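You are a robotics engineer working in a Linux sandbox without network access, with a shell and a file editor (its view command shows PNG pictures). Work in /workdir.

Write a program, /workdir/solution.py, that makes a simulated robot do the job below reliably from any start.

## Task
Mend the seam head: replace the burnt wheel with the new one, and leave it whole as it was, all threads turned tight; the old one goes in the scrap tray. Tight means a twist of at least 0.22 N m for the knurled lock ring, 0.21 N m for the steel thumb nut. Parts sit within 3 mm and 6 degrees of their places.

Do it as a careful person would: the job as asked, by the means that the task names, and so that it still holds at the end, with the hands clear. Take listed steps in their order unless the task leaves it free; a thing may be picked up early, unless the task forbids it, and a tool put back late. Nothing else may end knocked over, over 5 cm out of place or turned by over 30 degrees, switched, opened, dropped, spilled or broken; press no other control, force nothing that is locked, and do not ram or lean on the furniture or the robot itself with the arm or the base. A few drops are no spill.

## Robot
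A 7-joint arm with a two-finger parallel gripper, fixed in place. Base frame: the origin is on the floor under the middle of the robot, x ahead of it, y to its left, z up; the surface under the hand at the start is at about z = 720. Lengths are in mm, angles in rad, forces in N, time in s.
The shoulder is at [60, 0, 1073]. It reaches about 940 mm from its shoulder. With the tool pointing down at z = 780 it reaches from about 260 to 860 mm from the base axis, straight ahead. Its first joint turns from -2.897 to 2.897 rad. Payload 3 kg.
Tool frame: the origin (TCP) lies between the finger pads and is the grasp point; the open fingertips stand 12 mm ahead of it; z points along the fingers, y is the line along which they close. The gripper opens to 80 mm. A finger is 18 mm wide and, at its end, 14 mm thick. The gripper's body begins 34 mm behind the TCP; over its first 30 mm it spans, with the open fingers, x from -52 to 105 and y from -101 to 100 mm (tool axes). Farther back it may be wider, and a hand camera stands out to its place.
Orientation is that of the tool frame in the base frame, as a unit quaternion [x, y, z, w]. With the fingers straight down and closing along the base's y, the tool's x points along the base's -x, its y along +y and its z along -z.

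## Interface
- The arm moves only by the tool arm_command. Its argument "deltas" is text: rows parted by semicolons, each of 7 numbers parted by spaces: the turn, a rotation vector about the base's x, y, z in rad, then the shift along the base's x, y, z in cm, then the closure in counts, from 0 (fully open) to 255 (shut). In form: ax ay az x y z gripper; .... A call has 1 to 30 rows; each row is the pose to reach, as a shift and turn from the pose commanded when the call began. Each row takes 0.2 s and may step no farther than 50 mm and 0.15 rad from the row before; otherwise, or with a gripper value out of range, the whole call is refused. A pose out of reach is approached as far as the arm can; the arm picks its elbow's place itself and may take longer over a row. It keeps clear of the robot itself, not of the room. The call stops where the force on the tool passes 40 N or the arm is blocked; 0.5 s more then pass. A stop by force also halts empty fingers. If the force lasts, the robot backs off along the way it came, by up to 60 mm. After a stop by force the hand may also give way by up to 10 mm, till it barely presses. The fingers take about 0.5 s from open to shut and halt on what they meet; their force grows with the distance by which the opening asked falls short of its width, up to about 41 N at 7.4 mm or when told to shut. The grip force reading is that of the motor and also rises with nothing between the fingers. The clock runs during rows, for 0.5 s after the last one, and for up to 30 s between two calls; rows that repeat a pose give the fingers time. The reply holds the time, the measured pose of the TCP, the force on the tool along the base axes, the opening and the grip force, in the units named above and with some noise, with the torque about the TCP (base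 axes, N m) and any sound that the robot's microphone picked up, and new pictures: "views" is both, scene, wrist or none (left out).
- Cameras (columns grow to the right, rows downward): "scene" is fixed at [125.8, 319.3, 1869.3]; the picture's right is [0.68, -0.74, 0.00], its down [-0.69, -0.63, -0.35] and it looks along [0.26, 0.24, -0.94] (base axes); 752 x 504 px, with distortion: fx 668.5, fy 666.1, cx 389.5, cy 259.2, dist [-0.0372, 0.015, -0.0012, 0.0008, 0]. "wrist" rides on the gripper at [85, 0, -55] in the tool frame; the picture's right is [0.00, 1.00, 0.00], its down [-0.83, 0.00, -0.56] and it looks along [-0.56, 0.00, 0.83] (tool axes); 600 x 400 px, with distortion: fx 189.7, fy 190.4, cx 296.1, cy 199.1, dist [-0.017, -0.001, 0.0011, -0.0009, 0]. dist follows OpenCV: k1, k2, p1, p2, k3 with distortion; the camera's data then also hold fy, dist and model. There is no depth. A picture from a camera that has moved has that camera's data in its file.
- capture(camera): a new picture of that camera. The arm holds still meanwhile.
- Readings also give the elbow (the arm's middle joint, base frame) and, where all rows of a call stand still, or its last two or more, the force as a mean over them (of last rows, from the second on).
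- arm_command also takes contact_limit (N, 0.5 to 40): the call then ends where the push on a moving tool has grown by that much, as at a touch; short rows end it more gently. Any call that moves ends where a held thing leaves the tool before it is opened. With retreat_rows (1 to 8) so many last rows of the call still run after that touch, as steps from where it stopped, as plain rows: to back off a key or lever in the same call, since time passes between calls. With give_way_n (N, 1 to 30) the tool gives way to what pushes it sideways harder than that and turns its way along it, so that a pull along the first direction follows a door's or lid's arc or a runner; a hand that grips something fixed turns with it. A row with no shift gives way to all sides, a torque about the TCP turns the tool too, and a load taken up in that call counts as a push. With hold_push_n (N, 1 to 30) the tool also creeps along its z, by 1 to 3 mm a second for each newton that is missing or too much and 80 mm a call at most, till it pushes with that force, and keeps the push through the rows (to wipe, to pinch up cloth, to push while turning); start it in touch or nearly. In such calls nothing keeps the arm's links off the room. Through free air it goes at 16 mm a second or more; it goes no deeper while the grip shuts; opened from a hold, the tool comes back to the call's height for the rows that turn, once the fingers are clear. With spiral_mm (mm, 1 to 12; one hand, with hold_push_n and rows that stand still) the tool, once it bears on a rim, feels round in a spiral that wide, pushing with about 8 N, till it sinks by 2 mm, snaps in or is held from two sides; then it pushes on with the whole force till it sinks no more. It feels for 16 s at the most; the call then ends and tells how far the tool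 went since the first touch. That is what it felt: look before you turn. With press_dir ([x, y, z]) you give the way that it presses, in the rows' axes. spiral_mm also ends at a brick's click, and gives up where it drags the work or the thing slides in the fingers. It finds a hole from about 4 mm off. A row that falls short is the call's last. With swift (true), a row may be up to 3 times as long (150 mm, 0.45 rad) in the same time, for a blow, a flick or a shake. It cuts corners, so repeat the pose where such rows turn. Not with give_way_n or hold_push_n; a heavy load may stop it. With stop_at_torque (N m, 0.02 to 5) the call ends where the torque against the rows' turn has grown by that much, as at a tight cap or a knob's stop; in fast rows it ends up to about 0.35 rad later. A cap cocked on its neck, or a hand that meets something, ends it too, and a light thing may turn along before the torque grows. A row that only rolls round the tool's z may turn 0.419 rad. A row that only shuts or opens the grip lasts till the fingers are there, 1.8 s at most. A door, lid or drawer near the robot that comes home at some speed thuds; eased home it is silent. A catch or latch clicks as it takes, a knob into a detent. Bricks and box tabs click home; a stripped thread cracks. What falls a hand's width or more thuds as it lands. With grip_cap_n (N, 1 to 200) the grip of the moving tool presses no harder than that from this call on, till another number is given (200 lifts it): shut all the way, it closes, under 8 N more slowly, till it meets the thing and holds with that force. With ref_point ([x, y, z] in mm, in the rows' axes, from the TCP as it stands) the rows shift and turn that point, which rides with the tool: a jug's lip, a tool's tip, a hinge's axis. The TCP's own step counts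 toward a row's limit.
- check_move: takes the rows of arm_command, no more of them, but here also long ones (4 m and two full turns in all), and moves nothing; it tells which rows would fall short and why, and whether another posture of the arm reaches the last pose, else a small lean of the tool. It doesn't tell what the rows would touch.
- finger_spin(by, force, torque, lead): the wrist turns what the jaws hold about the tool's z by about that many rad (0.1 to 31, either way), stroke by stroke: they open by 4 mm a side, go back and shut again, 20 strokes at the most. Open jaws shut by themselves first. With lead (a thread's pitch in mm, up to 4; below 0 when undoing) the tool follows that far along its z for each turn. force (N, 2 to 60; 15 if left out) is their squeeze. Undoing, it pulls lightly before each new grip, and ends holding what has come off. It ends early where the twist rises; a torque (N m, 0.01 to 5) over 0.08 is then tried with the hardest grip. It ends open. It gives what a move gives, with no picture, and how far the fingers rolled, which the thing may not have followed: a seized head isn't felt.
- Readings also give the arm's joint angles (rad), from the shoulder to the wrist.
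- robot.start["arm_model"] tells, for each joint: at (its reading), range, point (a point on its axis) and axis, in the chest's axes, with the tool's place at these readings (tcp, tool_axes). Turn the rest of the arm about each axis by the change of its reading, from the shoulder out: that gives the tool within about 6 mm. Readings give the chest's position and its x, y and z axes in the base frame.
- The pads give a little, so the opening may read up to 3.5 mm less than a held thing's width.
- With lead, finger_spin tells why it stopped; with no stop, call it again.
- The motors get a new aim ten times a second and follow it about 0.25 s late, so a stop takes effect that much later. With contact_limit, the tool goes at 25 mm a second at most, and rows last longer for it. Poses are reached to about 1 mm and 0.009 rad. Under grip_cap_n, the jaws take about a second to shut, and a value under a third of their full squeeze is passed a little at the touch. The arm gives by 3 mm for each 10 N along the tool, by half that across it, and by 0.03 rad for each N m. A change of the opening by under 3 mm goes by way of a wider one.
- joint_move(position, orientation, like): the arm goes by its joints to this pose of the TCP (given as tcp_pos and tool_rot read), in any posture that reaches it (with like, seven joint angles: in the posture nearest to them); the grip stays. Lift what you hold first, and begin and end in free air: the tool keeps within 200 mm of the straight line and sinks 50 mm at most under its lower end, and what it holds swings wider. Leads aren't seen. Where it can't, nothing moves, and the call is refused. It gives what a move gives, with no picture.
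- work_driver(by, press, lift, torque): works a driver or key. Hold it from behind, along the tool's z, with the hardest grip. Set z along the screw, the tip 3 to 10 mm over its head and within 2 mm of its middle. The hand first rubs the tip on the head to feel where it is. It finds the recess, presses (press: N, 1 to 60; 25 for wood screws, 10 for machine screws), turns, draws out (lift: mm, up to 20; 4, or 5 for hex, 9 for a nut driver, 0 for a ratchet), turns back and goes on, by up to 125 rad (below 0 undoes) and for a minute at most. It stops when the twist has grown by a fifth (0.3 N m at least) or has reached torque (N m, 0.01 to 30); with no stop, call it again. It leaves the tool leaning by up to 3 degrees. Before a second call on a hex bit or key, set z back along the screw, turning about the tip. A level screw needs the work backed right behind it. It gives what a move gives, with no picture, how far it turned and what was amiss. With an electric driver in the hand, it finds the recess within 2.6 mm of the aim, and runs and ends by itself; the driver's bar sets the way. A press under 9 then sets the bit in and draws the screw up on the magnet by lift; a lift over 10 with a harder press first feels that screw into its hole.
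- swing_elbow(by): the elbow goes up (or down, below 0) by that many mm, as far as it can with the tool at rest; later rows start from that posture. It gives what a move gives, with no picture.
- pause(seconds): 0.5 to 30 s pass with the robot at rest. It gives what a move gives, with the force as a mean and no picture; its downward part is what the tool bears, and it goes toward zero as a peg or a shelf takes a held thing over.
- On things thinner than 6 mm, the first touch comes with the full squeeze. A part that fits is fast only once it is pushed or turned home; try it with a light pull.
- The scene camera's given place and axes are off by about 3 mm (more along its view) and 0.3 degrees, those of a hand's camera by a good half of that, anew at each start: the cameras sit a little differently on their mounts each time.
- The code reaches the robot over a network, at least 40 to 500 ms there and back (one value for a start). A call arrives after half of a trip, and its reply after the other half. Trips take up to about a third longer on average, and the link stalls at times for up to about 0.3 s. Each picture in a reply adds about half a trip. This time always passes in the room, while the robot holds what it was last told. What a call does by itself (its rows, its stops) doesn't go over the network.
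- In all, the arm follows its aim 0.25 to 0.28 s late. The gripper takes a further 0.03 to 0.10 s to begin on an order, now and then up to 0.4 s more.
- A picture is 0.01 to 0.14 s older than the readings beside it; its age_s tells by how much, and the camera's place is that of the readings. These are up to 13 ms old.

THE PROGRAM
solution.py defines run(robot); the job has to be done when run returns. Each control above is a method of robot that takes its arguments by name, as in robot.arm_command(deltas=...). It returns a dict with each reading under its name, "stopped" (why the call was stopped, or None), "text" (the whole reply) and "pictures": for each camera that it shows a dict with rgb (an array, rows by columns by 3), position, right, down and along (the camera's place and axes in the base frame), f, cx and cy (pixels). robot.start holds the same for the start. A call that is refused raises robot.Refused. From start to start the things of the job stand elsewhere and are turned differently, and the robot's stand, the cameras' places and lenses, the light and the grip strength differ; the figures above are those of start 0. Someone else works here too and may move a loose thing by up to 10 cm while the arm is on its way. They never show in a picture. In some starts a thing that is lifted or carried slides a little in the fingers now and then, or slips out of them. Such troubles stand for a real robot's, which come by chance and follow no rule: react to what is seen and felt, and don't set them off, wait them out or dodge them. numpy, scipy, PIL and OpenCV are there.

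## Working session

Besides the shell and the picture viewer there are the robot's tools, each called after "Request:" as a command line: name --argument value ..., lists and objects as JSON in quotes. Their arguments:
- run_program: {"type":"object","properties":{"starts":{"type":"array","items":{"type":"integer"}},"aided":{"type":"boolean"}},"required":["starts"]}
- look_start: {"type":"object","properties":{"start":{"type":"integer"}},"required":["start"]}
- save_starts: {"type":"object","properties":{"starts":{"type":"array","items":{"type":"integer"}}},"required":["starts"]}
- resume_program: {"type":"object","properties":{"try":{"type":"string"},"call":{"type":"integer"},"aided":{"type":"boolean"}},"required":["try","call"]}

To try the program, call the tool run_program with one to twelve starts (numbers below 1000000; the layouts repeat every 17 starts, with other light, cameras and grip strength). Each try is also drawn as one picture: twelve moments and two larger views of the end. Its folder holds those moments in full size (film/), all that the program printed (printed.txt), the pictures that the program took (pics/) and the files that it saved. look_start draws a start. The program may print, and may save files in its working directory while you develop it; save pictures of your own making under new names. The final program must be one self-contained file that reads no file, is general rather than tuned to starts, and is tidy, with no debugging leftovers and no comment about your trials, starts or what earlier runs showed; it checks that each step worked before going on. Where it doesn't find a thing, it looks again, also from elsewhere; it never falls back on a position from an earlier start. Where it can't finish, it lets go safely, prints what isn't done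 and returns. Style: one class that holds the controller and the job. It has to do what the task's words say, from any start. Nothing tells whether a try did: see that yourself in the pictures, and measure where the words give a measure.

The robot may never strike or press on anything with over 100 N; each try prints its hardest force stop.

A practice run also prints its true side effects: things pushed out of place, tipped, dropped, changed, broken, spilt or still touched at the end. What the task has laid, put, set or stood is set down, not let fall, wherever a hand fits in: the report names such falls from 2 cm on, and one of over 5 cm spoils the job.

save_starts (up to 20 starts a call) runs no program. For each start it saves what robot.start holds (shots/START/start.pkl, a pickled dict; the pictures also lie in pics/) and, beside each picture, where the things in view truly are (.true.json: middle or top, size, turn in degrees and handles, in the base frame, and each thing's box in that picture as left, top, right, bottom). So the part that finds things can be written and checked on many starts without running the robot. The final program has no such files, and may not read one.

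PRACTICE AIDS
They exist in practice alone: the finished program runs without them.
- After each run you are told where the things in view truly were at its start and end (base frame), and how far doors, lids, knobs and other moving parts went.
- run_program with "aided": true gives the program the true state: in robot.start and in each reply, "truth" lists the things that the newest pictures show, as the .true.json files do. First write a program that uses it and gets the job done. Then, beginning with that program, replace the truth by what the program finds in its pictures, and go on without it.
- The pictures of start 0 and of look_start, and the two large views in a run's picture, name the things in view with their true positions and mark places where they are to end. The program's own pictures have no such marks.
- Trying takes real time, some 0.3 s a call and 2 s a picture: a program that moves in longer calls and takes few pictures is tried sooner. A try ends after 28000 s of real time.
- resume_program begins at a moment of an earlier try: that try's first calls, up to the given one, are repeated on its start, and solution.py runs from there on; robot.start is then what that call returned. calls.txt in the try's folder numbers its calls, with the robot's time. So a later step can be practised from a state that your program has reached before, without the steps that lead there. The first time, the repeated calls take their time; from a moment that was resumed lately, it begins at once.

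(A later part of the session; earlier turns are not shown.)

```bash
cd /workdir && sed -n 850,1260p core.py
```

```text
        part.on_pin = False

    def take_off(self, part):
        """Takes a part off its pin."""
        stance = self.grasp_stance(part, self.stroke(part)[0] if part.thread else self.head[3] + part.roll, part.lean)
        self.jaws(part.gap)
        self.travel(stance, above=self.head[2] + max(part.pin, part.seat + part.height) + 28 - stance[2])
        if part.kind == 'ring':
            self.feel_spindle(part, stance)
        if part.thread:
            self.pinch(part, stance[3])
            self.unscrew(part)
        elif not self.close_on(part, stance):
            self.lose(part, 'was not between the fingers')
        self.lift(part)

    def pick_up(self, part, deliver):
        """Takes a part from the table, after a last look at it from just above."""
        for _ in range(TRIES):
            stance = wanted = self.choose_grasp(part, deliver)
            if wanted is None:
                stance = self.choose_grasp(part, self.park)
            if stance is None:
                raise RuntimeError(f'there is no way to grasp the {part.name}')
            self.jaws(OPEN)
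            self.travel(stance, above=50)
            before = part.pose
            if not self.locate(self.look(), part, before, 130):
                self.lose(part, 'is not where it was')
            turn = fold(part.pose[3] - before[3], part.step)
            if norm((part.pose - before)[:2]) < 6 and abs(turn) < 10 * DEG:
                break
        else:
            self.lose(part, 'does not keep still')
        part.tried_yaws.append(stance[3])
        if not self.close_on(part, self.grasp_stance(part, stance[3] + turn, stance[4])):
            self.lose(part, 'was not between the fingers')
        self.lift(part)
        if wanted is None:
            raise InterruptedError(f'the {part.name} needs another grasp')

    def set_down(self, part, stance, level):
        """Lowers the held part until it rests at a level, and lets go."""
        self.travel(stance, above=35)
        if self.lower(stance + 5 * RISE, stride=5) and self.lower(stance - 10 * RISE, stride=2):
            raise InterruptedError(f'nothing bore the {part.name}')
        if self.tool[2] > stance[2] + 5.5:
            self.mark_blocked(self.held_pose())
            raise InterruptedError(f'something lies under the {part.name}')
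        part.pose, self.held = self.held_pose(), None
        part.pose[2] = level
        self.jaws(part.gap)
        self.rise()

    def parking_stance(self, part):
        """The stance that stands the held part on a free spot, from which it can be taken to be fitted."""
        spots = placed(lattice(np.arange(-340, -80, 20), np.arange(-340, 341, 20), [0]).reshape(-1, 3), self.head)
        spots = spots[norm(spots[:, :2] - self.shoulder, axis=1) > 350]
        putting = self.carrying_stance(np.zeros(3), self.parking_yaw())
        taking = np.array([0, 0, part.hold, self.parking_yaw(), part.lean])
        footprint = edges_of(part, np.array([0, 0, 0, putting[3] - self.grip.turn]))[:, 0] * [1, 1, 0]
        room = np.min([self.clearance(footprint + spots[:, None], part).min(1) - 15,
                       self.hand_clearance(part, putting, spots), self.hand_clearance(part, taking, spots)], 0)
        merit = np.minimum(room, 28) - 0.03 * norm(spots - self.head[:3], axis=1)
        stance = self.best_in_reach(zip(merit[room > 0], putting + np.pad(spots[room > 0], ((0, 0), (0, 2)))))
        if stance is None:
            raise RuntimeError(f'there is no room to put the {part.name} down')
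        return stance

    def park(self, part):
        """Stands the held part on the table, after a look at it and at what lies about."""
        self.travel(self.parking_stance(part), above=55)
        picture = self.look()
        if not part.astray:
            self.see_grip(picture)
        for thing in self.loose_things(but=part):
            if norm((thing.pose - self.tool[:4])[:2]) < 250:
                self.locate(self.past_load(picture), thing, thing.pose, 120)
        self.set_down(part, self.parking_stance(part), self.head[2])

    def tray_stance(self, part):
        """The stance that stands the held part in the tray. Leaning outward, the hand reaches farthest."""
        facing = self.bearing(self.tray.pose)
        options = []
        for short in (0, 10):
            floor = placed([-short, 0, TRAY_FLOOR], np.append(self.tray.pose[:3], facing))
            for yaw in facing + np.arange(75, 181, 15) * DEG:
                stance = np.array([*floor, yaw, self.grip.lean])
                stance[:3] -= attitude(stance).apply(self.grip.offset)
                room = self.hand_clearance(self.tray, stance)
                options.append((self.grasp_merit(self.tray, yaw, room / 3) - short, stance))
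        stance = self.best_in_reach(options)
        if stance is None:
            raise InterruptedError('the scrap tray was out of reach')
        return stance

    def scrap(self, part):
        """Lays the held part in the tray, looking at the tray before and after."""
        for _ in range(TRIES):
            before = self.tray.pose
            lookout = self.tray_stance(part)
            lookout[:3] = placed([110, 0, 80], lookout)
            lookout[2] = max(lookout[2], self.safe_height(lookout))
            self.travel(lookout)
            picture = self.look()
            self.see_grip(picture)
            if not self.locate(self.past_load(picture), self.tray, before, 150):
                self.search(self.tray)
            if norm((self.tray.pose - before)[:2]) < 8:
                break
        stance = self.tray_stance(part)
        self.tray.tried_yaws.append(stance[3])
        self.set_down(part, stance, self.head[2] + TRAY_FLOOR)
        if not self.locate(self.look(), self.tray, self.tray.pose, 150):
            self.search(self.tray)
        if block_distance(part.pose[:3], self.tray.pose, self.tray.half, 0, 99) > 15 - part.radius:
            raise InterruptedError(f'the {part.name} is not in the tray')

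    # ---- parts that went astray ----

    def find_on_pin(self, part):
        """Looks whether a part is on its pin, and notes how high."""
        seat = self.seat(part)
        self.travel(np.array([*seat[:2], self.head[2] + CLEAR, self.head[3], 0]))
        picture = self.look()
        heights = np.unique(np.linspace(0, SHANK if part.kind == 'wheel' else part.thread, 5))
        scores = [self.spot(picture, part, seat + [0, 0, height, 0], 2.5)[1] for height in heights]
        part.on_pin = max(scores) > 0.55
        if part.on_pin:
            part.pose = seat + [0, 0, heights[np.argmax(scores)], 0]
        return part.on_pin

    def likely_places(self, picture, part):
        """Where a round part may lie, the likeliest first: where it seems to stand, or the table isn't bare."""
        near = np.array([*part.pose[:2], self.head[2], part.pose[3]])
        found = [self.spot(picture, part, near, 450), self.spot(picture, part, self.head + [0, 0, PLATE[2], 0], 120)]
        for block in self.blocks(part):
            self.blot(picture, block_corners(*block))
        points, bare, seen = self.bare_table(picture, near + [0, 0, 14, 0], 450, 3)
        disc = norm(lattice(*[np.arange(-45, 46, 3)] * 2), axis=2) < 0.8 * part.radius
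        scores = ndimage.gaussian_filter(local_mean(~bare, seen, disc), 2) * (self.room_at(points) > 10)
        scores *= 1 - norm(points[..., :2] - near[:2], axis=2) / 900
        for _ in range(3):
            best = np.unravel_index(scores.argmax(), scores.shape)
            found.append((np.append(points[best][:2], near[2:]), scores[best]))
            scores[norm(points - points[best], axis=2) < 40] = 0
        return [place for place, score in sorted(found, key=lambda entry: -entry[1]) if score > 0.35]

    def close_views(self, part, place):
        """Two pictures of a place from as low as there is room, without the known things that lie about."""
        pictures = []
        for turn in (0, 90 * DEG):
            stance = np.array([*place[:3], self.bearing(place) + turn, 0]) + 70 * RISE
            while stance[2] < self.head[2] + CLEAR and self.hand_clearance(part, stance) < 25:
                stance[2] += 30
            with suppress(InterruptedError):
                self.travel(stance)
                pictures.append(self.look())
                for thing in self.loose_things(but=part):
                    self.blot(pictures[-1], block_corners(thing.pose, thing.half, thing.radius + 2, thing.height))
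        return pictures

    def find_lying(self, part):
        """The waist and axis of a round part that may have fallen, and the level that it lies on."""
        visited = []
        for picture in self.lookouts(part.pose):
            for place in self.likely_places(picture, part)[:3] if picture['wrist'] else []:
                if all(norm(place[:3] - other[:3]) > 10 for other in visited):
                    visited.append(place)
                    pictures = self.close_views(part, place)
                    score, waist, axis = self.match_lying(pictures, part, place) if pictures else (0, None, None)
                    if score > 0.45:
                        return waist, -axis if part.reversible and axis[2] < 0 else axis, place[2]
        raise RuntimeError(f'the {part.name} is nowhere to be seen')

    def take_tipped(self, part, waist, axis, level):
        """Takes a tipped part across its axis, so that leaning the hand sets it upright, or nearer to that."""
        tilt, middle = np.arccos(np.clip(axis[2], -1, 1)), self.bearing(waist) + 45 * DEG
        if tilt > 120 * DEG and part.kind == 'wheel':
            raise RuntimeError(f'the {part.name} lies upside down, too wide for the fingers')

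        def righted(stance):
            """The lean that does most for the part, and the tilt that is left then."""
            ideal = stance[4] - np.arctan2(axis[:2] @ [np.cos(stance[3]), np.sin(stance[3])], axis[2])
            lean = np.clip(ideal, LEANS[0], LEANS[-1])
            return lean, abs(ideal - lean)

        options = []
        for turn in np.arange(0, 360, 30 if tilt > 168 * DEG else 180) * DEG:
            for lean in LEANS:
                stance = np.array([*waist, middle + fold(np.arctan2(axis[1], axis[0]) + turn - middle), lean])
                stance[:3] -= attitude(stance).apply([0, 0, 6])
                stance[2] = max(stance[2], level + 1.5 + 12 * np.cos(lean) + 9 * abs(np.sin(lean)))
                room = self.hand_clearance(part, stance)
                if room > -5:
                    options.append((self.grasp_merit(part, stance[3], room) - 40 * righted(stance)[1], stance))
        stance = self.best_in_reach(options)
        if stance is None:
            raise RuntimeError(f'there is no way to grasp the fallen {part.name}')
        self.travel(stance, above=45)
        part.tried_yaws.append(stance[3])
        if not self.close_on(part, stance):
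            self.lose(part, 'was not between the fingers')
        lean, left = righted(stance)
        foot = attitude(stance) * attitude(np.append(stance[:4], lean)).inv()
        foot = waist - foot.apply([0, 0, max(resting_height(part, left), 11)])
        self.note_grip(np.append(foot, stance[3] - part.roll), tilt=stance[4] - lean)
        self.held, part.tried_yaws = part, []

    def recover(self, part):
        """Finds a part that went astray: on its pin, standing, or tipped over, in which case it is taken up."""
        self.rise()
        self.jaws(OPEN)
        if self.find_on_pin(part):
            part.astray = False
        elif part is self.bridge:
            self.search(part)
            part.astray = False
        else:
            waist, axis, level = self.find_lying(part)
            part.pose = np.array([*waist[:2], level, part.pose[3]])
            part.astray = axis[2] < np.cos(12 * DEG)
            if part.astray:
                self.take_tipped(part, waist, axis, level)

    # ---- fitting ----

    def fit(self, part):
        """Puts the held part over its pin and down on its seat, and turns a thread tight."""
        seat = self.seat(part)
        rest = seat + [0, 0, part.thread, 0]
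        depth = part.pin - part.seat - part.thread
        self.travel(self.carrying_stance(rest, seat[3] + part.roll), above=depth + 20)
        if not self.see_grip(self.look()) and not part.doubted:
            part.doubted = True
            self.lose(part, 'does not seem to sit straight in the fingers')
        goal = self.carrying_stance(rest, seat[3] + part.roll)
        self.move(goal + (depth + 8) * RISE, stride=4)
        for _ in range(4):
            self.lower(goal - 4 * RISE, stride=3, guided=True)
            height = self.tool[2]
            if 2.5 < height - goal[2] < 12 and self.see_grip(self.look()):
                goal[2] = self.carrying_stance(rest, seat[3] + part.roll)[2]
            if height < goal[2] + 2.5:
                break
            self.send([(self.aim, 0)], hold_push_n=4 if part is self.bridge else 8, spiral_mm=3, press_dir=[0, 0, -1])
            if self.tool[2] > height - 1.5:
                raise InterruptedError(f'the {part.name} did not go over its pin')
            goal[:2] = self.tool[:2]
        if abs(self.tool[2] - goal[2]) > 3.5 or norm((self.held_pose() - rest)[:2]) > 4:
            raise InterruptedError(f'the {part.name} did not come to its seat')
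        part.pose, part.on_pin, self.held = rest, True, None
        if part.thread:
            self.screw(part)
        self.jaws(part.gap)
        self.rise()

    def stroke(self, part):
        """The yaws between which a knurled part is turned, both square to its flats."""
        if part.kind == 'ring':
            return self.head[3] + np.array([22.5, 157.5]) * DEG
        facing = self.bearing(part.pose)
        return facing + fold(self.head[3] - facing, part.step) + np.array([-67.5, 157.5]) * DEG

    def pinch(self, part, yaw):
        stance = self.grasp_stance(part, yaw, 0)
        if not any(self.close_on(part, stance - deeper * RISE) for deeper in (0, 0.3, 0.6, 1, 2)):
            self.lose(part, 'was not between the fingers')

    def regrip(self, part, toward):
        """Lets go, turns back by whole flats and takes the part again."""
        yaw = toward + fold(self.tool[3] - toward, part.step)
        if abs(yaw - self.tool[3]) > abs(toward - self.tool[3]) + 5 * DEG:
            yaw += np.sign(self.tool[3] - toward) * part.step
        stance = self.grasp_stance(part, yaw, 0)
        if stance[2] < part.lowest + 3:
            self.roll(stance + 2.5 * RISE, part.gap)
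        elif self.roll(stance, part.gap, then=[(stance, part.gap), (stance, 0)]) and self.grips(part):
            return
        self.pinch(part, yaw)

    def wind(self, part, yaw, press=0.0, swing=ROLL, **options):
        """Turns the gripped part about its own axis to a yaw of the tool, following its thread."""
        start, seat = self.tool, self.seat(part)[2]
        centre, before = complex(*part.pose[:2]), complex(*start[:2])

        def lead(turn):
            return np.clip(part.pose[2] + part.pitch * turn / (2 * np.pi), seat, seat + part.thread) - part.pose[2]

        rows = []
        for to in np.linspace(self.aim[3], yaw, int(abs(yaw - self.aim[3]) / swing) + 2):
            place = centre + (before - centre) * np.exp(1j * (to - start[3]))
            rows.append((np.array([place.real, place.imag, start[2] + lead(to - start[3]) - press, to, 0]), 0))
        whole = self.follow(rows, **options)
        turn = self.tool[3] - start[3]
        if abs(turn) > 2:
            felt = (complex(*self.tool[:2]) - before * np.exp(1j * turn)) / (1 - np.exp(1j * turn))
            centre += (felt - centre) / 2
        part.pose = np.array([centre.real, centre.imag, part.pose[2] + lead(turn), part.pose[3]])
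        return whole

    def comes_off(self, part):
        """Tries the gripped part with a light pull."""
        start = self.aim
        if self.move(start + 8 * RISE, stride=1.5, contact_limit=6) and self.now['contact_force'][2] > -5:
            if self.grips(part):
                return True
        self.lower(start)
        self.jaws(part.gap)
        return False

    def unscrew(self, part):
        first, last = self.stroke(part)
        free = self.seat(part)[2] + part.thread
        for _ in range(int((part.thread / part.pitch + 5) * 2 * np.pi / (last - first))):
            self.wind(part, last)
            if part.pose[2] > free - 0.01:
                height = self.tool[2]
                if self.comes_off(part):
                    part.pose[2] += self.tool[2] - height
                    return
            self.regrip(part, first)
        raise RuntimeError(f'the {part.name} does not come off')

    def screw(self, part):
        """Runs the part down its thread, then tightens it in small steps by the twist that is felt.

        A twist doesn't count while the palm rubs on the spindle.
        """
        first, last = self.stroke(part)
        needed = part.thread / part.pitch * 2 * np.pi
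        turned = twist = firm = 0.0
        careful = snug_steps = 0
        self.regrip(part, last)
        while turned < needed + 6 * np.pi and firm < TIGHT and snug_steps < 20:
            start = self.aim[3]
            if careful or twist > 0.12:
                self.wind(part, start - 0.04)
                careful = max(careful - 1, 0)
            elif not self.wind(part, first, press=0.8 if turned < 2 * np.pi else 0.0, stop_at_torque=0.15,
                               swing=ROLL if turned + start - first < needed - np.pi else ROLL / 2):
                careful = 3
            turned += max(start - self.aim[3], 0.01)
            before, twist = twist, self.now['torque'][2]
            rubs = self.tool[2] < part.lowest + 0.25
            if not rubs:
                firm = max(firm, min(before, twist), twist - 0.12)
            snug_steps += firm > SNUG
            if firm < TIGHT and (self.aim[3] < first + 0.02 or rubs and twist > 0.12 or not self.grips(part)):
                self.regrip(part, last)
                careful = max(careful, 3 * (twist > 0.12))
        if firm < SNUG:
            raise InterruptedError(f'the {part.name} did not turn tight')
        if turned < needed - 3 * np.pi:
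            raise InterruptedError(f'the {part.name} jammed before it was down')

    # ---- the job ----

    def carry(self, part, deliver):
        """Takes a part from where it is and delivers it. After a mishap it is put down or found, and taken anew."""
        for _ in range(3 * TRIES):
            try:
                if self.held and (part.astray or deliver != self.park):
                    self.park(part)
                if part.astray:
                    self.recover(part)
                    continue
                if part.on_pin:
                    self.take_off(part)
                elif not self.held:
                    self.pick_up(part, deliver)
                deliver(part)
                return
            except InterruptedError as mishap:
                print(f'Trying again: {mishap}.')
                if not self.held:
                    self.jaws(max(self.gap, part.gap))
        raise RuntimeError(f'the {part.name} could not be put in its place')

    def withdraw(self):
        """Puts down what is held, on the spot if need be, and lifts the open hand clear."""
        with suppress(*self.troubles):
            if self.held:
                self.park(self.held)
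        with suppress(*self.troubles):
            if self.held:
                self.lower(self.aim + (self.head[2] - self.aim[2]) * RISE)
            self.held = None
            self.jaws(min(self.now['gripper_width'] + 12, OPEN))
            self.rise()
            self.move(self.aim + 60 * RISE)

    def run(self):
        try:
            self.survey()
            while self.steps:
                self.carry(*self.steps[0][:2])
                self.steps.pop(0)
            print('The seam head is mended.')
        except self.troubles as trouble:
            print(f'Stopped: {trouble}.')
            print('Not done:', ', '.join(f'{verb} the {part.name}' for part, _, verb in self.steps))
        self.withdraw()


def run(robot):
    SeamHeadRepair(robot).run()
```

```bash
cd /workdir && cat mk.py devwrap.py dev/drop.py lg; ls runs | tail -30; ls dev
```

```text
# usage: mk.py [RUN CALL] [extra.py]   builds the practice solution.py
import sys,base64
a=sys.argv[1:]; extra=open(a.pop()).read() if a and a[-1].endswith('.py') else ''
state=base64.b64encode(open(f'runs/{a[0]}/state{a[1]}.pkl','rb').read()).decode() if a else ''
open('solution.py','w').write(open('core.py').read()+f'\nSTATE = "{state}"\n'+open('devwrap.py').read()+extra)


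# ======== development logging ========
import pickle, traceback, time
np.set_printoptions(suppress=True, precision=2, linewidth=200)
class Dev(SeamHeadRepair):
    def __init__(s, robot):
        s.f = open('log.txt', 'w', buffering=1); s.n = 0; s.calls = 0; s.truth = None
        for nm in ('arm_command', 'capture', 'check_move', 'joint_move', 'pause', 'swing_elbow'):
            def wrap(fn):
                def g(**k):
                    r = fn(**k); s.calls += 1; s.watch(r); return r
                return g
            setattr(s, '_' + nm, wrap(getattr(robot, nm)))
        start = dict(robot.start); start.setdefault('arm_model', dict(point=[[60, 0, 1073]]))
        super().__init__(SimpleNamespace(start=start, Refused=robot.Refused, **{nm: getattr(s, '_' + nm) for nm in ('arm_command', 'capture', 'check_move', 'joint_move', 'pause', 'swing_elbow')}))
        if STATE:
            import base64; old = pickle.loads(base64.b64decode(STATE))
            for t, o in zip(s.things, old['things']):
                t.__dict__.update({k: v for k, v in o.__dict__.items() if k in t.__dict__ and k not in KINDS[t.kind] and k not in PLAIN})
            for k in ('shoulder', 'gap', 'mount', 'head', 'room', 'aim', 'aim_rot', 'calls', 'table_tint'):
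                if k in old: setattr(s, k, old[k])
            if 'left' in old: s.steps = s.steps[-old['left']:]
            s.read_tool(s.aim[3]); s.survey = lambda: None
    last = {}
    def watch(s, r):
        T = r.get('truth') if isinstance(r, dict) else None
        if not T: return
        seen = {}
        for x in T: seen.setdefault(x['name'], []).append(x)
        for nm, xs in seen.items():
            for x in xs:
                c = np.array(x.get('centre', x.get('top'))); tcp = np.array(r.get('tcp_pos', s.now['tcp_pos']))
                if getattr(s, 'held', None) and s.held.name.split()[-2:] == nm.split()[-2:] and norm(c - tcp) < 40:
                    o = Rotation.from_quat(r.get('tool_rot', s.now['tool_rot'])).inv().apply(c - tcp); b = s.last.get('held')
                    if b is None or b[0] != nm or norm(o - b[1]) > 1.6:
                        s.last['held'] = (nm, o); s.L('   HELD' if b is None or b[0] != nm else '   SLIDE', s.calls, nm, o, 'tilt', x.get('tilt'), 'yaw', x['yaw'])
                    s.last.setdefault(nm, []).append(c)
                elif all(norm(c - b) > 4 for b in s.last.get(nm, [])):
                    if nm in s.last and norm(c - tcp) > 40: s.L('   MOVED', s.calls, nm, c, 'tilt', x.get('tilt'), 'yaw', x['yaw'], 'from', s.last[nm][-1], 'tcp', tcp)
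                    s.last.setdefault(nm, []).append(c)
    def L(s, *a): print(*a, file=s.f)
    def who(s): return '/'.join(f.name for f in traceback.extract_stack()[:-2] if hasattr(SeamHeadRepair, f.name) and f.name not in ('run', 'mend', 'carry', 'move', 'send', 'follow', 'roll'))[-26:]
    def send(s, rows, **o):
        try: return super().send(rows, **o)
        except s.robot.Refused as e: s.L('REFUSED', e); raise
        finally:
            n = s.now; e = s.tool - rows[-1][0]
            std = ('clock','tcp_pos','tool_rot','contact_force','torque','gripper_width','finger_force','joint angles','elbow','chest position','chest axes',"joints allow a turn about the tool's z of",'mean force')
            ex = [l[:(42 if 'as was asked' in l or 'amount asked' in l else 260)] for l in n['text'].split('\n') if l.split(':')[0] not in std and 'stops so far' not in l]
            s.L(s.calls, n['clock'], s.who(), np.round(s.tool * [1, 1, 1, 1 / DEG, 1 / DEG], 1), 'e', np.round(e * [1, 1, 1, 1 / DEG, 1 / DEG], 1), 'F', n['contact_force'], 'Tz', n['torque'][2], 'w', n['gripper_width'], n['finger_force'], *ex, *(['q', n['joint angles']] if 'travel' in s.who() else []))
    def in_reach(s, *a):
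        r = super().in_reach(*a)
        if not r: s.L('   not in reach', a[-1])
        return r
    def look(s, camera='wrist'):
        r = s.robot.capture(camera=camera); s.n += 1; s.truth = r.get('truth')
        pickle.dump(dict(pic=r['pictures'][camera], tcp=s.now['tcp_pos'], rot=s.now['tool_rot'], w=s.now['gripper_width'], cam=camera, truth=s.truth, state=s.state()), open(f'p{s.n:02d}.pkl', 'wb'))
        cv2.imwrite(f'p{s.n:02d}.png', r['pictures'][camera]['rgb'][:, :, ::-1])
        s.L('   PIC', s.n, camera, s.who())
        return s.prepare(r['pictures'][camera], camera)
    def true(s, th, p):
        T = [x for x in s.truth or [] if 'centre' in x and x['name'].split()[-2:] == th.name.split()[-2:]]
        if not T: return ''
        T = min(T, key=lambda x: norm(x['centre'][:2] - p[:2]))
        return f"err {p[:3] + [0, 0, th.height / 2] - T['centre']} yaw {fold(p[3] / DEG - T['yaw'], 90):.1f} tilt {T['tilt']}"
    def locate(s, pic, th, *a, **k):
        r = super().locate(pic, th, *a, **k)
        s.L('   LOCATE', th.name, r, th.pose, s.true(th, th.pose) if r else '')
        return r
    def spot(s, *a, **k):
        r = super().spot(*a, **k); s.L('   spot', r[0], round(float(r[1]), 2)); return r
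    def fit_edges(s, *a, **k):
        r = super().fit_edges(*a, **k); s._share = r[1]; return r
    def see_grip(s, picture):
        part = s.held; r = super().see_grip(picture); s.L('   GRIP', part.name, r, round(s._share, 2), s.grip.offset, round(s.grip.turn / DEG, 1), round(s.grip.lean / DEG, 1), s.true(part, s.held_pose())); return r
    def likely_places(s, *a):
        r = super().likely_places(*a); s.L('   PLACES', *r[:5]); return r
    def match_lying(s, pics, part, near):
        r = super().match_lying(pics, part, near); s.L('   LYING', part.name, near, round(r[0], 2), r[1], r[2], 'tilt', round(np.arccos(r[2][2].clip(-1, 1)) / DEG), s.true(part, np.append(r[1] - [0, 0, part.height / 2], 0))); return r
    def survey(s):
        super().survey(); s.L('HEAD', s.head, s.head[3] / DEG, s.mount[:3], s.mount[3:] / DEG, s.true(s.bridge, s.bridge.pose))
    def state(s):
        return dict({k: v for k, v in s.__dict__.items() if k not in ('f', 'robot', 'now', 'n', 'truth', 'steps', 'survey', 'troubles') and k[0] != '_'}, left=len(getattr(s, 'steps', [])))
    def carry(s, part, deliver):
        s.L('=====', part.name, deliver.__name__, 'call', s.calls, 't', s.now['clock'], time.strftime('%X'))
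        pickle.dump(s.state(), open(f'state{s.calls}.pkl', 'wb'))
        super().carry(part, deliver)

def run(robot):

    d = Dev(robot)
    import builtins; real = builtins.print
    def both(*a, **k):
        real(*a, **k)
        if 'file' not in k: real('!!!', *a, file=d.f)
    globals()['print'] = both
    d.run()

def run(robot):
    s = Dev(robot); rng = np.random.default_rng(int(s.head[1]) + 1000)
    plan = [(5, 0), (6, 0), (3, 50), (5, 0), (6, 0), (2, 55), (5, 40), (6, 50), (3, 40), (5, 30), (6, 45), (2, 50), (5, 55), (6, 20), (3, 30), (1, 55), (0, 55)]
    where = {k: s.stack[k].pose[:3] + [0, 0, 8] for k in range(7)}
    def find(k, T):
        c = [x for x in T if x['name'].split()[-2:] == s.stack[k].name.split()[-2:] and (k < 5 or norm(x['centre'] - where[11 - k]) > 12)]
        return c[0] if c else None
    for k, lean in plan:
        try:
            c = where[k]; part = s.stack[k]
            if c[2] < 700 or not 300 < norm(c[:2] - s.shoulder) < 720 or norm(c[:2] - s.head[:2]) < 130: continue
            y = s.parking_yaw(); g = np.array([*c[:2], max(c[2] + 5, 736), y, 0])
            s.jaws(70); s.travel(g, 40); s.lower(g); s.jaws(0); s.rise()
            d = np.array([*placed([-190, 20, 170], s.head), y, lean * DEG]); s.travel(d); s.jaws(OPEN); s.robot.pause(seconds=3)
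            s.travel(np.array([*d[:2], 1010, s.head[3], 0])); s.look('scene'); T = list(s.truth); s.look(); T = s.truth + T
            x = find(k, T); s.L('DROP', part.name, lean, x); print('DROP', part.name, lean, x and (np.array(x['centre']) - d[:3] * [1, 1, 0], x['tilt']))
            if not x: where[k] = np.zeros(3); continue
            c = where[k] = np.array(x['centre'])
            for o in (0, 1, 2, 3):
                if find(o, T): where[o] = np.array(find(o, T)['centre'])
            if c[2] < 700 or not 300 < norm(c[:2] - s.shoulder) < 720 or norm(c[:2] - s.head[:2]) < 130: continue
            s.travel(np.array([*c[:2], 940, y - 1.5, 0])); s.look()
            s.travel(np.array([*c[:2], 789, y, 0])); s.look()
            s.move(np.array([*c[:2], 800, y, LEAN])); s.look()
        except (InterruptedError, RuntimeError) as e: print(e)
#!/bin/bash
# usage: lg run from to  (call numbers)
awk -v a=$2 -v b=$3 '/^[0-9]/{n=$1} n>=a && n<=b' runs/$1/log.txt | sed 's/  */ /g; s/np.float64//g; s/\[ /[/g; s/, /,/g; s/stopped in row/ST/; s/: the force on the tool.*//' | cut -c1-${4:-200}
017_start2
018_start2
018_start6
019_start2
020_start0
020_start1
020_start3
020_start4
020_start5
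020_start6
020_start8
020_start9
021_start3
022_start0
022_start1
022_start11
022_start12
022_start5
022_start6
022_start7
022_start9
023_start7
024_start0
024_start10
024_start13
024_start14
024_start15
024_start16
024_start2
024_start5
core_019.py
core_021.py
core_022.py
core_024.py
drop.py
ed.py
fk.py
held.py
off.py
rl.py
t1.py
t2.py
t3.py
t4.py
t5.py
t6.py
t7.py
t8.py
vis0.py
vis1.py
```

```bash
cd /workdir && python mk.py && cp core.py dev/core_025.py && python -c "import ast;ast.parse(open('solution.py').read())" && df -h . | tail -1 && du -sh runs
```

```text
/dev/vda        252G  3.4G   78G   5% /
2.0G	runs
```

Request:
run_program --starts '[17,20,21,22,24,25,31,33,18,19,23,26]' --aided true

```text
start 17: the program ran to its end; ended at 1575 s after 835 calls; force stops 0; side effects: none; picture: runs/025_start17/film.png
truly, at the start (base frame, mm): new wheel middle [468.0, 423.0, 731.0], turned 7.0 degrees; clamp flange middle [566.0, 566.0, 808.0], turned -45.0 degrees; fibre washer middle [566.0, 566.0, 818.0], turned -45.0 degrees; water swivel middle [566.0, 566.0, 854.0], turned -45.0 degrees; bearing bridge middle [566.0, 566.0, 873.0], turned -45.0 degrees; knurled lock ring middle [566.0, 566.0, 831.0], turned -45.0 degrees; steel thumb nut middle [506.0, 626.0, 888.0], turned -45.0 degrees; steel thumb nut middle [626.0, 506.0, 888.0], turned -45.0 degrees; burnt wheel middle [566.0, 566.0, 791.0], turned -45.0 degrees; scrap tray top [752.0, 429.0, 724.0], turned -84.0 degrees
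truly, at the end (base frame, mm): new wheel middle [468.0, 423.0, 731.0], turned 7.0 degrees; clamp flange middle [566.0, 566.0, 808.0], turned -45.0 degrees; fibre washer middle [566.0, 566.0, 818.0], turned -45.0 degrees; bearing bridge middle [297.0, 495.0, 726.0], turned -45.0 degrees; knurled lock ring middle [566.0, 566.0, 840.0], turned -177.0 degrees; steel thumb nut middle [380.0, 608.0, 729.0], turned -22.0 degrees; steel thumb nut middle [397.0, 508.0, 729.0], turned -22.0 degrees; burnt wheel middle [566.0, 566.0, 791.0], turned -45.0 degrees; scrap tray top [752.0, 429.0, 724.0], turned -84.0 degrees
Trying again: the knurled lock ring slipped out.
Trying again: the knurled lock ring was not between the fingers.
Trying again: the knurled lock ring was not between the fingers.
Trying again: the knurled lock ring was not between the fingers.
Trying again: the knurled lock ring was not between the fingers.
Trying again: the knurled lock ring was not between the fingers.
Trying again: the knurled lock ring was not between the fingers.
Trying again: the knurled lock ring was not between the fingers.
Trying again: the knurled lock ring was not between the fingers.
Trying again: the knurled lock ring was not between the fingers.
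Trying again: the knurled lock ring was not between the fingers.
Trying again: the knurled lock ring was not between the fingers.
Trying again: the knurled lock ring was not between the fingers.
Trying again: the knurled lock ring was not between the fingers.
Trying again: the knurled lock ring was not between the fingers.
Trying again: the knurled lock ring was not between the fingers.
Trying again: the knurled lock ring was not between the fingers.
Trying again: the knurled lock ring was not between the fingers.
Stopped: the knurled lock ring could not be put in its place.
Not done: take off the knurled lock ring, take off the fibre washer, take off the clamp flange, take off the burnt wheel, scrap the burnt wheel, fit the new wheel, fit the clamp flange, fit the fibre washer, fit the knurled lock ring, fit the water swivel, fit the bearing bridge, fit the left thumb nut, fit the right thumb nut

start 20: the program ran to its end; ended at 1371 s after 754 calls; force stops 1, the hardest at 40 N; side effects: none; picture: runs/025_start20/film.png
truly, at the start (base frame, mm): new wheel middle [652.0, 518.0, 731.0], turned -113.0 degrees; clamp flange middle [650.0, 250.0, 808.0], turned -90.0 degrees; fibre washer middle [650.0, 250.0, 818.0], turned -90.0 degrees; water swivel middle [650.0, 250.0, 854.0], turned -90.0 degrees; bearing bridge middle [650.0, 250.0, 873.0], turned -90.0 degrees; knurled lock ring middle [650.0, 250.0, 831.0], turned -90.0 degrees; steel thumb nut middle [650.0, 335.0, 888.0], turned -90.0 degrees; steel thumb nut middle [650.0, 165.0, 888.0], turned -90.0 degrees; burnt wheel middle [650.0, 250.0, 791.0], turned -90.0 degrees; scrap tray top [769.0, 43.0, 724.0], turned -116.0 degrees
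truly, at the end (base frame, mm): new wheel middle [650.0, 250.0, 791.0], turned -90.0 degrees; clamp flange middle [650.0, 250.0, 808.0], turned -90.0 degrees; fibre washer middle [650.0, 250.0, 818.0], turned -91.0 degrees; water swivel middle [650.0, 250.0, 854.0], turned -90.0 degrees; bearing bridge middle [651.0, 249.0, 873.0], turned -90.0 degrees; knurled lock ring middle [650.0, 250.0, 831.0], turned -90.0 degrees; steel thumb nut middle [650.0, 335.0, 888.0], turned 114.0 degrees; steel thumb nut middle [650.0, 165.0, 888.0], turned -111.0 degrees; burnt wheel middle [769.0, 46.0, 735.0], turned -88.0 degrees; scrap tray top [769.0, 43.0, 724.0], turned -116.0 degrees; scrap tray middle [769.0, 43.0, 732.0], turned -116.0 degrees; leaflet middle [902.0, 438.0, 853.0], turned -104.0 degrees
Trying again: the new wheel slipped out.
Trying again: the new wheel needs another grasp.
Trying again: the new wheel slipped out.
Trying again: the left thumb nut slipped out.
The seam head is mended.

start 21: the program ran to its end; ended at 1312 s after 696 calls; force stops 0; side effects: none; picture: runs/025_start21/film.png
truly, at the start (base frame, mm): new wheel middle [588.0, 140.0, 731.0], turned -106.0 degrees; clamp flange middle [700.0, 0.0, 808.0], turned -90.0 degrees; fibre washer middle [700.0, 0.0, 818.0], turned -90.0 degrees; water swivel middle [700.0, 0.0, 854.0], turned -90.0 degrees; bearing bridge middle [700.0, 0.0, 873.0], turned -90.0 degrees; knurled lock ring middle [700.0, 0.0, 831.0], turned -90.0 degrees; steel thumb nut middle [700.0, 85.0, 888.0], turned -90.0 degrees; steel thumb nut middle [700.0, -85.0, 888.0], turned -90.0 degrees; burnt wheel middle [700.0, 0.0, 791.0], turned -90.0 degrees; scrap tray top [752.0, -306.0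, 724.0], turned -94.0 degrees
truly, at the end (base frame, mm): new wheel middle [700.0, 0.0, 791.0], turned 0.0 degrees; clamp flange middle [700.0, 0.0, 808.0], turned -81.0 degrees; fibre washer middle [700.0, 0.0, 818.0], turned -90.0 degrees; water swivel middle [700.0, 0.0, 854.0], turned -90.0 degrees; bearing bridge middle [700.0, 0.0, 873.0], turned -90.0 degrees; knurled lock ring middle [700.0, 0.0, 831.0], turned -42.0 degrees; steel thumb nut middle [700.0, 85.0, 888.0], turned -115.0 degrees; steel thumb nut middle [700.0, -85.0, 888.0], turned -117.0 degrees; burnt wheel middle [752.0, -306.0, 735.0], turned -114.0 degrees; scrap tray top [752.0, -306.0, 724.0], turned -94.0 degrees; scrap tray middle [752.0, -306.0, 732.0], turned -94.0 degrees; leaflet middle [933.0, 215.0, 853.0], turned -108.0 degrees
Trying again: the left thumb nut slipped out.
The seam head is mended.

start 22: the program ran to its end; ended at 1108 s after 545 calls; force stops 0; side effects: none; picture: runs/025_start22/film.png
truly, at the start (base frame, mm): new wheel middle [586.0, 288.0, 731.0], turned 4.0 degrees; clamp flange middle [700.0, 200.0, 808.0], turned -90.0 degrees; fibre washer middle [700.0, 200.0, 818.0], turned -90.0 degrees; water swivel middle [700.0, 200.0, 854.0], turned -90.0 degrees; bearing bridge middle [700.0, 200.0, 873.0], turned -90.0 degrees; knurled lock ring middle [700.0, 200.0, 831.0], turned -90.0 degrees; steel thumb nut middle [700.0, 285.0, 888.0], turned -90.0 degrees; steel thumb nut middle [700.0, 115.0, 888.0], turned -90.0 degrees; burnt wheel middle [700.0, 200.0, 791.0], turned -90.0 degrees; scrap tray top [809.0, -21.0, 724.0], turned -93.0 degrees
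truly, at the end (base frame, mm): new wheel middle [700.0, 200.0, 791.0], turned 0.0 degrees; clamp flange middle [700.0, 200.0, 808.0], turned -90.0 degrees; water swivel middle [700.0, 200.0, 854.0], turned -90.0 degrees; bearing bridge middle [700.0, 201.0, 873.0], turned -90.0 degrees; knurled lock ring middle [700.0, 200.0, 831.0], turned -134.0 degrees; steel thumb nut middle [700.0, 285.0, 888.0], turned -162.0 degrees; steel thumb nut middle [700.0, 115.0, 888.0], turned -113.0 degrees; burnt wheel middle [808.0, -21.0, 735.0], turned -91.0 degrees; scrap tray top [809.0, -21.0, 724.0], turned -93.0 degrees; scrap tray middle [809.0, -21.0, 732.0], turned -93.0 degrees; leaflet middle [896.0, 307.0, 853.0], turned -95.0 degrees
The seam head is mended.

start 24: the program ran to its end; ended at 1187 s after 564 calls; force stops 0; side effects: none; picture: runs/025_start24/film.png
truly, at the start (base frame, mm): new wheel middle [651.0, 264.0, 731.0], turned 147.0 degrees; clamp flange middle [700.0, 50.0, 808.0], turned -90.0 degrees; fibre washer middle [700.0, 50.0, 818.0], turned -90.0 degrees; water swivel middle [700.0, 50.0, 854.0], turned -90.0 degrees; bearing bridge middle [700.0, 50.0, 873.0], turned -90.0 degrees; knurled lock ring middle [700.0, 50.0, 831.0], turned -90.0 degrees; steel thumb nut middle [700.0, 135.0, 888.0], turned -90.0 degrees; steel thumb nut middle [700.0, -35.0, 888.0], turned -90.0 degrees; burnt wheel middle [700.0, 50.0, 791.0], turned -90.0 degrees; scrap tray top [606.0, -218.0, 724.0], turned -63.0 degrees; scrap tray middle [606.0, -218.0, 732.0], turned -63.0 degrees
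truly, at the end (base frame, mm): new wheel middle [700.0, 50.0, 791.0], turned 180.0 degrees; clamp flange middle [700.0, 50.0, 808.0], turned -78.0 degrees; fibre washer middle [700.0, 50.0, 818.0], turned -90.0 degrees; water swivel middle [700.0, 50.0, 854.0], turned -90.0 degrees; bearing bridge middle [700.0, 50.0, 873.0], turned -90.0 degrees; knurled lock ring middle [700.0, 50.0, 831.0], turned -135.0 degrees; steel thumb nut middle [700.0, 135.0, 888.0], turned -114.0 degrees; steel thumb nut middle [700.0, -35.0, 888.0], turned -115.0 degrees; burnt wheel middle [606.0, -217.0, 735.0], turned 173.0 degrees; scrap tray top [606.0, -218.0, 724.0], turned -63.0 degrees; scrap tray middle [606.0, -218.0, 732.0], turned -63.0 degrees; leaflet middle [954.0, 173.0, 853.0], turned -95.0 degrees
Trying again: the clamp flange slipped out.
The seam head is mended.

start 25: the program ran to its end; ended at 261 s after 106 calls; force stops 0; side effects: none; picture: runs/025_start25/film.png
truly, at the start (base frame, mm): new wheel middle [724.0, 179.0, 731.0], turned 104.0 degrees; clamp flange middle [650.0, 0.0, 808.0], turned -90.0 degrees; fibre washer middle [650.0, 0.0, 818.0], turned -90.0 degrees; water swivel middle [650.0, 0.0, 854.0], turned -90.0 degrees; bearing bridge middle [650.0, 0.0, 873.0], turned -90.0 degrees; knurled lock ring middle [650.0, 0.0, 831.0], turned -90.0 degrees; steel thumb nut middle [650.0, 85.0, 888.0], turned -90.0 degrees; steel thumb nut middle [650.0, -85.0, 888.0], turned -90.0 degrees; burnt wheel middle [650.0, 0.0, 791.0], turned -90.0 degrees; scrap tray top [699.0, -302.0, 724.0], turned -55.0 degrees
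truly, at the end (base frame, mm): new wheel middle [724.0, 179.0, 731.0], turned 104.0 degrees; clamp flange middle [650.0, 0.0, 808.0], turned -90.0 degrees; water swivel middle [650.0, 0.0, 854.0], turned -90.0 degrees; bearing bridge middle [650.0, 0.0, 873.0], turned -90.0 degrees; knurled lock ring middle [650.0, 0.0, 831.0], turned -90.0 degrees; steel thumb nut middle [580.0, 4.0, 729.0], turned -158.0 degrees; steel thumb nut middle [490.0, -78.0, 729.0], turned -68.0 degrees; burnt wheel middle [650.0, 0.0, 791.0], turned -90.0 degrees; scrap tray top [699.0, -302.0, 724.0], turned -55.0 degrees; scrap tray middle [699.0, -302.0, 732.0], turned -55.0 degrees
Trying again: the left thumb nut slipped out.
Stopped: there is no way to grasp the fallen left thumb nut.
Not done: take off the left thumb nut, take off the bearing bridge, take off the water swivel, take off the knurled lock ring, take off the fibre washer, take off the clamp flange, take off the burnt wheel, scrap the burnt wheel, fit the new wheel, fit the clamp flange, fit the fibre washer, fit the knurled lock ring, fit the water swivel, fit the bearing bridge, fit the left thumb nut, fit the right thumb nut

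start 31: the program ran to its end; ended at 1237 s after 551 calls; force stops 0; side effects: none; picture: runs/025_start31/film.png
truly, at the start (base frame, mm): new wheel middle [730.0, 240.0, 731.0], turned 13.0 degrees; clamp flange middle [700.0, 50.0, 808.0], turned -90.0 degrees; fibre washer middle [700.0, 50.0, 818.0], turned -90.0 degrees; water swivel middle [700.0, 50.0, 854.0], turned -90.0 degrees; bearing bridge middle [700.0, 50.0, 873.0], turned -90.0 degrees; knurled lock ring middle [700.0, 50.0, 831.0], turned -90.0 degrees; steel thumb nut middle [700.0, 135.0, 888.0], turned -90.0 degrees; steel thumb nut middle [700.0, -35.0, 888.0], turned -90.0 degrees; burnt wheel middle [700.0, 50.0, 791.0], turned -90.0 degrees; scrap tray top [572.0, -196.0, 724.0], turned -113.0 degrees
truly, at the end (base frame, mm): new wheel middle [700.0, 50.0, 791.0], turned 90.0 degrees; clamp flange middle [700.0, 50.0, 808.0], turned -90.0 degrees; fibre washer middle [700.0, 50.0, 818.0], turned -90.0 degrees; water swivel middle [700.0, 50.0, 854.0], turned -90.0 degrees; bearing bridge middle [701.0, 51.0, 873.0], turned -90.0 degrees; knurled lock ring middle [700.0, 50.0, 831.0], turned -127.0 degrees; steel thumb nut middle [700.0, 135.0, 888.0], turned -117.0 degrees; steel thumb nut middle [700.0, -35.0, 888.0], turned -116.0 degrees; burnt wheel middle [570.0, -196.0, 735.0], turned -156.0 degrees; scrap tray top [572.0, -196.0, 724.0], turned -113.0 degrees; scrap tray middle [572.0, -196.0, 732.0], turned -113.0 degrees; leaflet middle [936.0, 244.0, 853.0], turned -92.0 degrees
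Trying again: the tip of the spindle was not where it should be.
The seam head is mended.

start 33: the program ran to its end; ended at 1196 s after 576 calls; force stops 0; side effects: none; picture: runs/025_start33/film.png
truly, at the start (base frame, mm): new wheel middle [245.0, 498.0, 731.0], turned -94.0 degrees; clamp flange middle [530.0, 530.0, 808.0], turned -45.0 degrees; fibre washer middle [530.0, 530.0, 818.0], turned -45.0 degrees; water swivel middle [530.0, 530.0, 854.0], turned -45.0 degrees; bearing bridge middle [530.0, 530.0, 873.0], turned -45.0 degrees; knurled lock ring middle [530.0, 530.0, 831.0], turned -45.0 degrees; steel thumb nut middle [470.0, 590.0, 888.0], turned -45.0 degrees; steel thumb nut middle [590.0, 470.0, 888.0], turned -45.0 degrees; burnt wheel middle [530.0, 530.0, 791.0], turned -45.0 degrees; scrap tray top [770.0, 366.0, 724.0], turned -43.0 degrees
truly, at the end (base frame, mm): new wheel middle [530.0, 530.0, 791.0], turned -45.0 degrees; clamp flange middle [531.0, 531.0, 808.0], turned -44.0 degrees; fibre washer middle [531.0, 530.0, 818.0], turned -45.0 degrees; water swivel middle [530.0, 530.0, 854.0], turned -45.0 degrees; bearing bridge middle [530.0, 530.0, 873.0], turned -45.0 degrees; knurled lock ring middle [530.0, 530.0, 831.0], turned 49.0 degrees; steel thumb nut middle [470.0, 590.0, 888.0], turned -68.0 degrees; steel thumb nut middle [590.0, 470.0, 888.0], turned -70.0 degrees; burnt wheel middle [769.0, 367.0, 735.0], turned -63.0 degrees; scrap tray top [770.0, 366.0, 724.0], turned -43.0 degrees; scrap tray middle [770.0, 366.0, 732.0], turned -43.0 degrees; leaflet middle [516.0, 828.0, 853.0], turned -58.0 degrees
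Trying again: the tip of the spindle was not where it should be.
The seam head is mended.

start 18: the program ran to its end; ended at 1153 s after 656 calls; force stops 0; side effects: none; picture: runs/025_start18/film.png
truly, at the start (base frame, mm): new wheel middle [305.0, 610.0, 731.0], turned -129.0 degrees; clamp flange middle [460.0, 601.0, 808.0], turned -45.0 degrees; fibre washer middle [460.0, 601.0, 818.0], turned -45.0 degrees; water swivel middle [460.0, 601.0, 854.0], turned -45.0 degrees; bearing bridge middle [460.0, 601.0, 873.0], turned -45.0 degrees; knurled lock ring middle [460.0, 601.0, 831.0], turned -45.0 degrees; steel thumb nut middle [400.0, 661.0, 888.0], turned -45.0 degrees; steel thumb nut middle [520.0, 541.0, 888.0], turned -45.0 degrees; burnt wheel middle [460.0, 601.0, 791.0], turned -45.0 degrees; scrap tray top [583.0, 409.0, 724.0], turned -67.0 degrees
truly, at the end (base frame, mm): new wheel middle [459.0, 601.0, 791.0], turned -135.0 degrees; clamp flange middle [460.0, 601.0, 808.0], turned -45.0 degrees; fibre washer middle [460.0, 601.0, 818.0], turned -46.0 degrees; water swivel middle [459.0, 601.0, 854.0], turned -44.0 degrees; bearing bridge middle [459.0, 601.0, 873.0], turned -45.0 degrees; knurled lock ring middle [460.0, 601.0, 831.0], turned -87.0 degrees; steel thumb nut middle [400.0, 661.0, 888.0], turned -71.0 degrees; steel thumb nut middle [520.0, 541.0, 888.0], turned -71.0 degrees; burnt wheel middle [581.0, 412.0, 735.0], turned -112.0 degrees; scrap tray top [583.0, 409.0, 724.0], turned -67.0 degrees; scrap tray middle [583.0, 409.0, 732.0], turned -67.0 degrees; leaflet middle [557.0, 911.0, 853.0], turned -32.0 degrees
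The seam head is mended.

start 19: the program ran to its end; ended at 1153 s after 544 calls; force stops 0; side effects: none; picture: runs/025_start19/film.png
truly, at the start (base frame, mm): new wheel middle [667.0, 198.0, 731.0], turned 162.0 degrees; clamp flange middle [650.0, 0.0, 808.0], turned -90.0 degrees; fibre washer middle [650.0, 0.0, 818.0], turned -90.0 degrees; water swivel middle [650.0, 0.0, 854.0], turned -90.0 degrees; bearing bridge middle [650.0, 0.0, 873.0], turned -90.0 degrees; knurled lock ring middle [650.0, 0.0, 831.0], turned -90.0 degrees; steel thumb nut middle [650.0, 85.0, 888.0], turned -90.0 degrees; steel thumb nut middle [650.0, -85.0, 888.0], turned -90.0 degrees; burnt wheel middle [650.0, 0.0, 791.0], turned -90.0 degrees; scrap tray top [555.0, -237.0, 724.0], turned -119.0 degrees
truly, at the end (base frame, mm): new wheel middle [650.0, 0.0, 791.0], turned -179.0 degrees; clamp flange middle [650.0, 0.0, 808.0], turned -90.0 degrees; fibre washer middle [650.0, 0.0, 818.0], turned -91.0 degrees; water swivel middle [650.0, 0.0, 854.0], turned -90.0 degrees; bearing bridge middle [651.0, -1.0, 873.0], turned -90.0 degrees; knurled lock ring middle [650.0, 0.0, 831.0], turned -132.0 degrees; steel thumb nut middle [650.0, 85.0, 888.0], turned -107.0 degrees; steel thumb nut middle [650.0, -85.0, 888.0], turned -115.0 degrees; burnt wheel middle [554.0, -236.0, 735.0], turned -174.0 degrees; scrap tray top [555.0, -237.0, 724.0], turned -119.0 degrees; scrap tray middle [555.0, -237.0, 732.0], turned -119.0 degrees; leaflet middle [859.0, 99.0, 853.0], turned -96.0 degrees
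The seam head is mended.

start 23: the program ran to its end; ended at 1135 s after 535 calls; force stops 0; side effects: none; picture: runs/025_start23/film.png
truly, at the start (base frame, mm): new wheel middle [713.0, 353.0, 731.0], turned 43.0 degrees; clamp flange middle [650.0, 150.0, 808.0], turned -90.0 degrees; water swivel middle [650.0, 150.0, 854.0], turned -90.0 degrees; bearing bridge middle [650.0, 150.0, 873.0], turned -90.0 degrees; knurled lock ring middle [650.0, 150.0, 831.0], turned -90.0 degrees; steel thumb nut middle [650.0, 235.0, 888.0], turned -90.0 degrees; steel thumb nut middle [650.0, 65.0, 888.0], turned -90.0 degrees; burnt wheel middle [650.0, 150.0, 791.0], turned -90.0 degrees; scrap tray top [711.0, -38.0, 724.0], turned -87.0 degrees
truly, at the end (base frame, mm): new wheel middle [650.0, 150.0, 791.0], turned 89.0 degrees; clamp flange middle [650.0, 150.0, 808.0], turned -93.0 degrees; fibre washer middle [650.0, 150.0, 818.0], turned -90.0 degrees; water swivel middle [650.0, 150.0, 854.0], turned -90.0 degrees; bearing bridge middle [649.0, 150.0, 873.0], turned -90.0 degrees; knurled lock ring middle [650.0, 150.0, 831.0], turned -129.0 degrees; steel thumb nut middle [650.0, 235.0, 888.0], turned -117.0 degrees; steel thumb nut middle [650.0, 65.0, 888.0], turned -114.0 degrees; burnt wheel middle [710.0, -39.0, 735.0], turned -109.0 degrees; scrap tray top [711.0, -38.0, 724.0], turned -87.0 degrees; scrap tray middle [711.0, -38.0, 732.0], turned -87.0 degrees; leaflet middle [927.0, 340.0, 853.0], turned -95.0 degrees
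The seam head is mended.

start 26: the program ran to its end; ended at 925 s after 539 calls; force stops 4, the hardest at 40 N; side effects: none; picture: runs/025_start26/film.png
truly, at the start (base frame, mm): new wheel middle [652.0, 299.0, 731.0], turned 140.0 degrees; clamp flange middle [700.0, 100.0, 808.0], turned -90.0 degrees; water swivel middle [700.0, 100.0, 854.0], turned -90.0 degrees; bearing bridge middle [700.0, 100.0, 873.0], turned -90.0 degrees; knurled lock ring middle [700.0, 100.0, 831.0], turned -90.0 degrees; steel thumb nut middle [700.0, 185.0, 888.0], turned -90.0 degrees; steel thumb nut middle [700.0, 15.0, 888.0], turned -90.0 degrees; burnt wheel middle [700.0, 100.0, 791.0], turned -90.0 degrees; scrap tray top [556.0, -59.0, 724.0], turned -125.0 degrees
truly, at the end (base frame, mm): new wheel middle [700.0, 100.0, 791.0], turned -179.0 degrees; clamp flange middle [700.0, 100.0, 808.0], turned -90.0 degrees; fibre washer middle [700.0, 100.0, 818.0], turned -88.0 degrees; water swivel middle [320.0, 283.0, 736.0], turned 24.0 degrees; bearing bridge middle [439.0, 121.0, 726.0], turned -89.0 degrees; knurled lock ring middle [700.0, 100.0, 831.0], turned -42.0 degrees; steel thumb nut middle [521.0, 99.0, 729.0], turned -68.0 degrees; steel thumb nut middle [540.0, 180.0, 729.0], turned -68.0 degrees; burnt wheel middle [556.0, -59.0, 735.0], turned -112.0 degrees; scrap tray top [556.0, -59.0, 724.0], turned -125.0 degrees; scrap tray middle [556.0, -59.0, 732.0], turned -125.0 degrees
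Trying again: the burnt wheel slipped out.
Trying again: the water swivel slipped out.
Stopped: the water swivel is nowhere to be seen.
Not done: fit the water swivel, fit the bearing bridge, fit the left thumb nut, fit the right thumb nut
```

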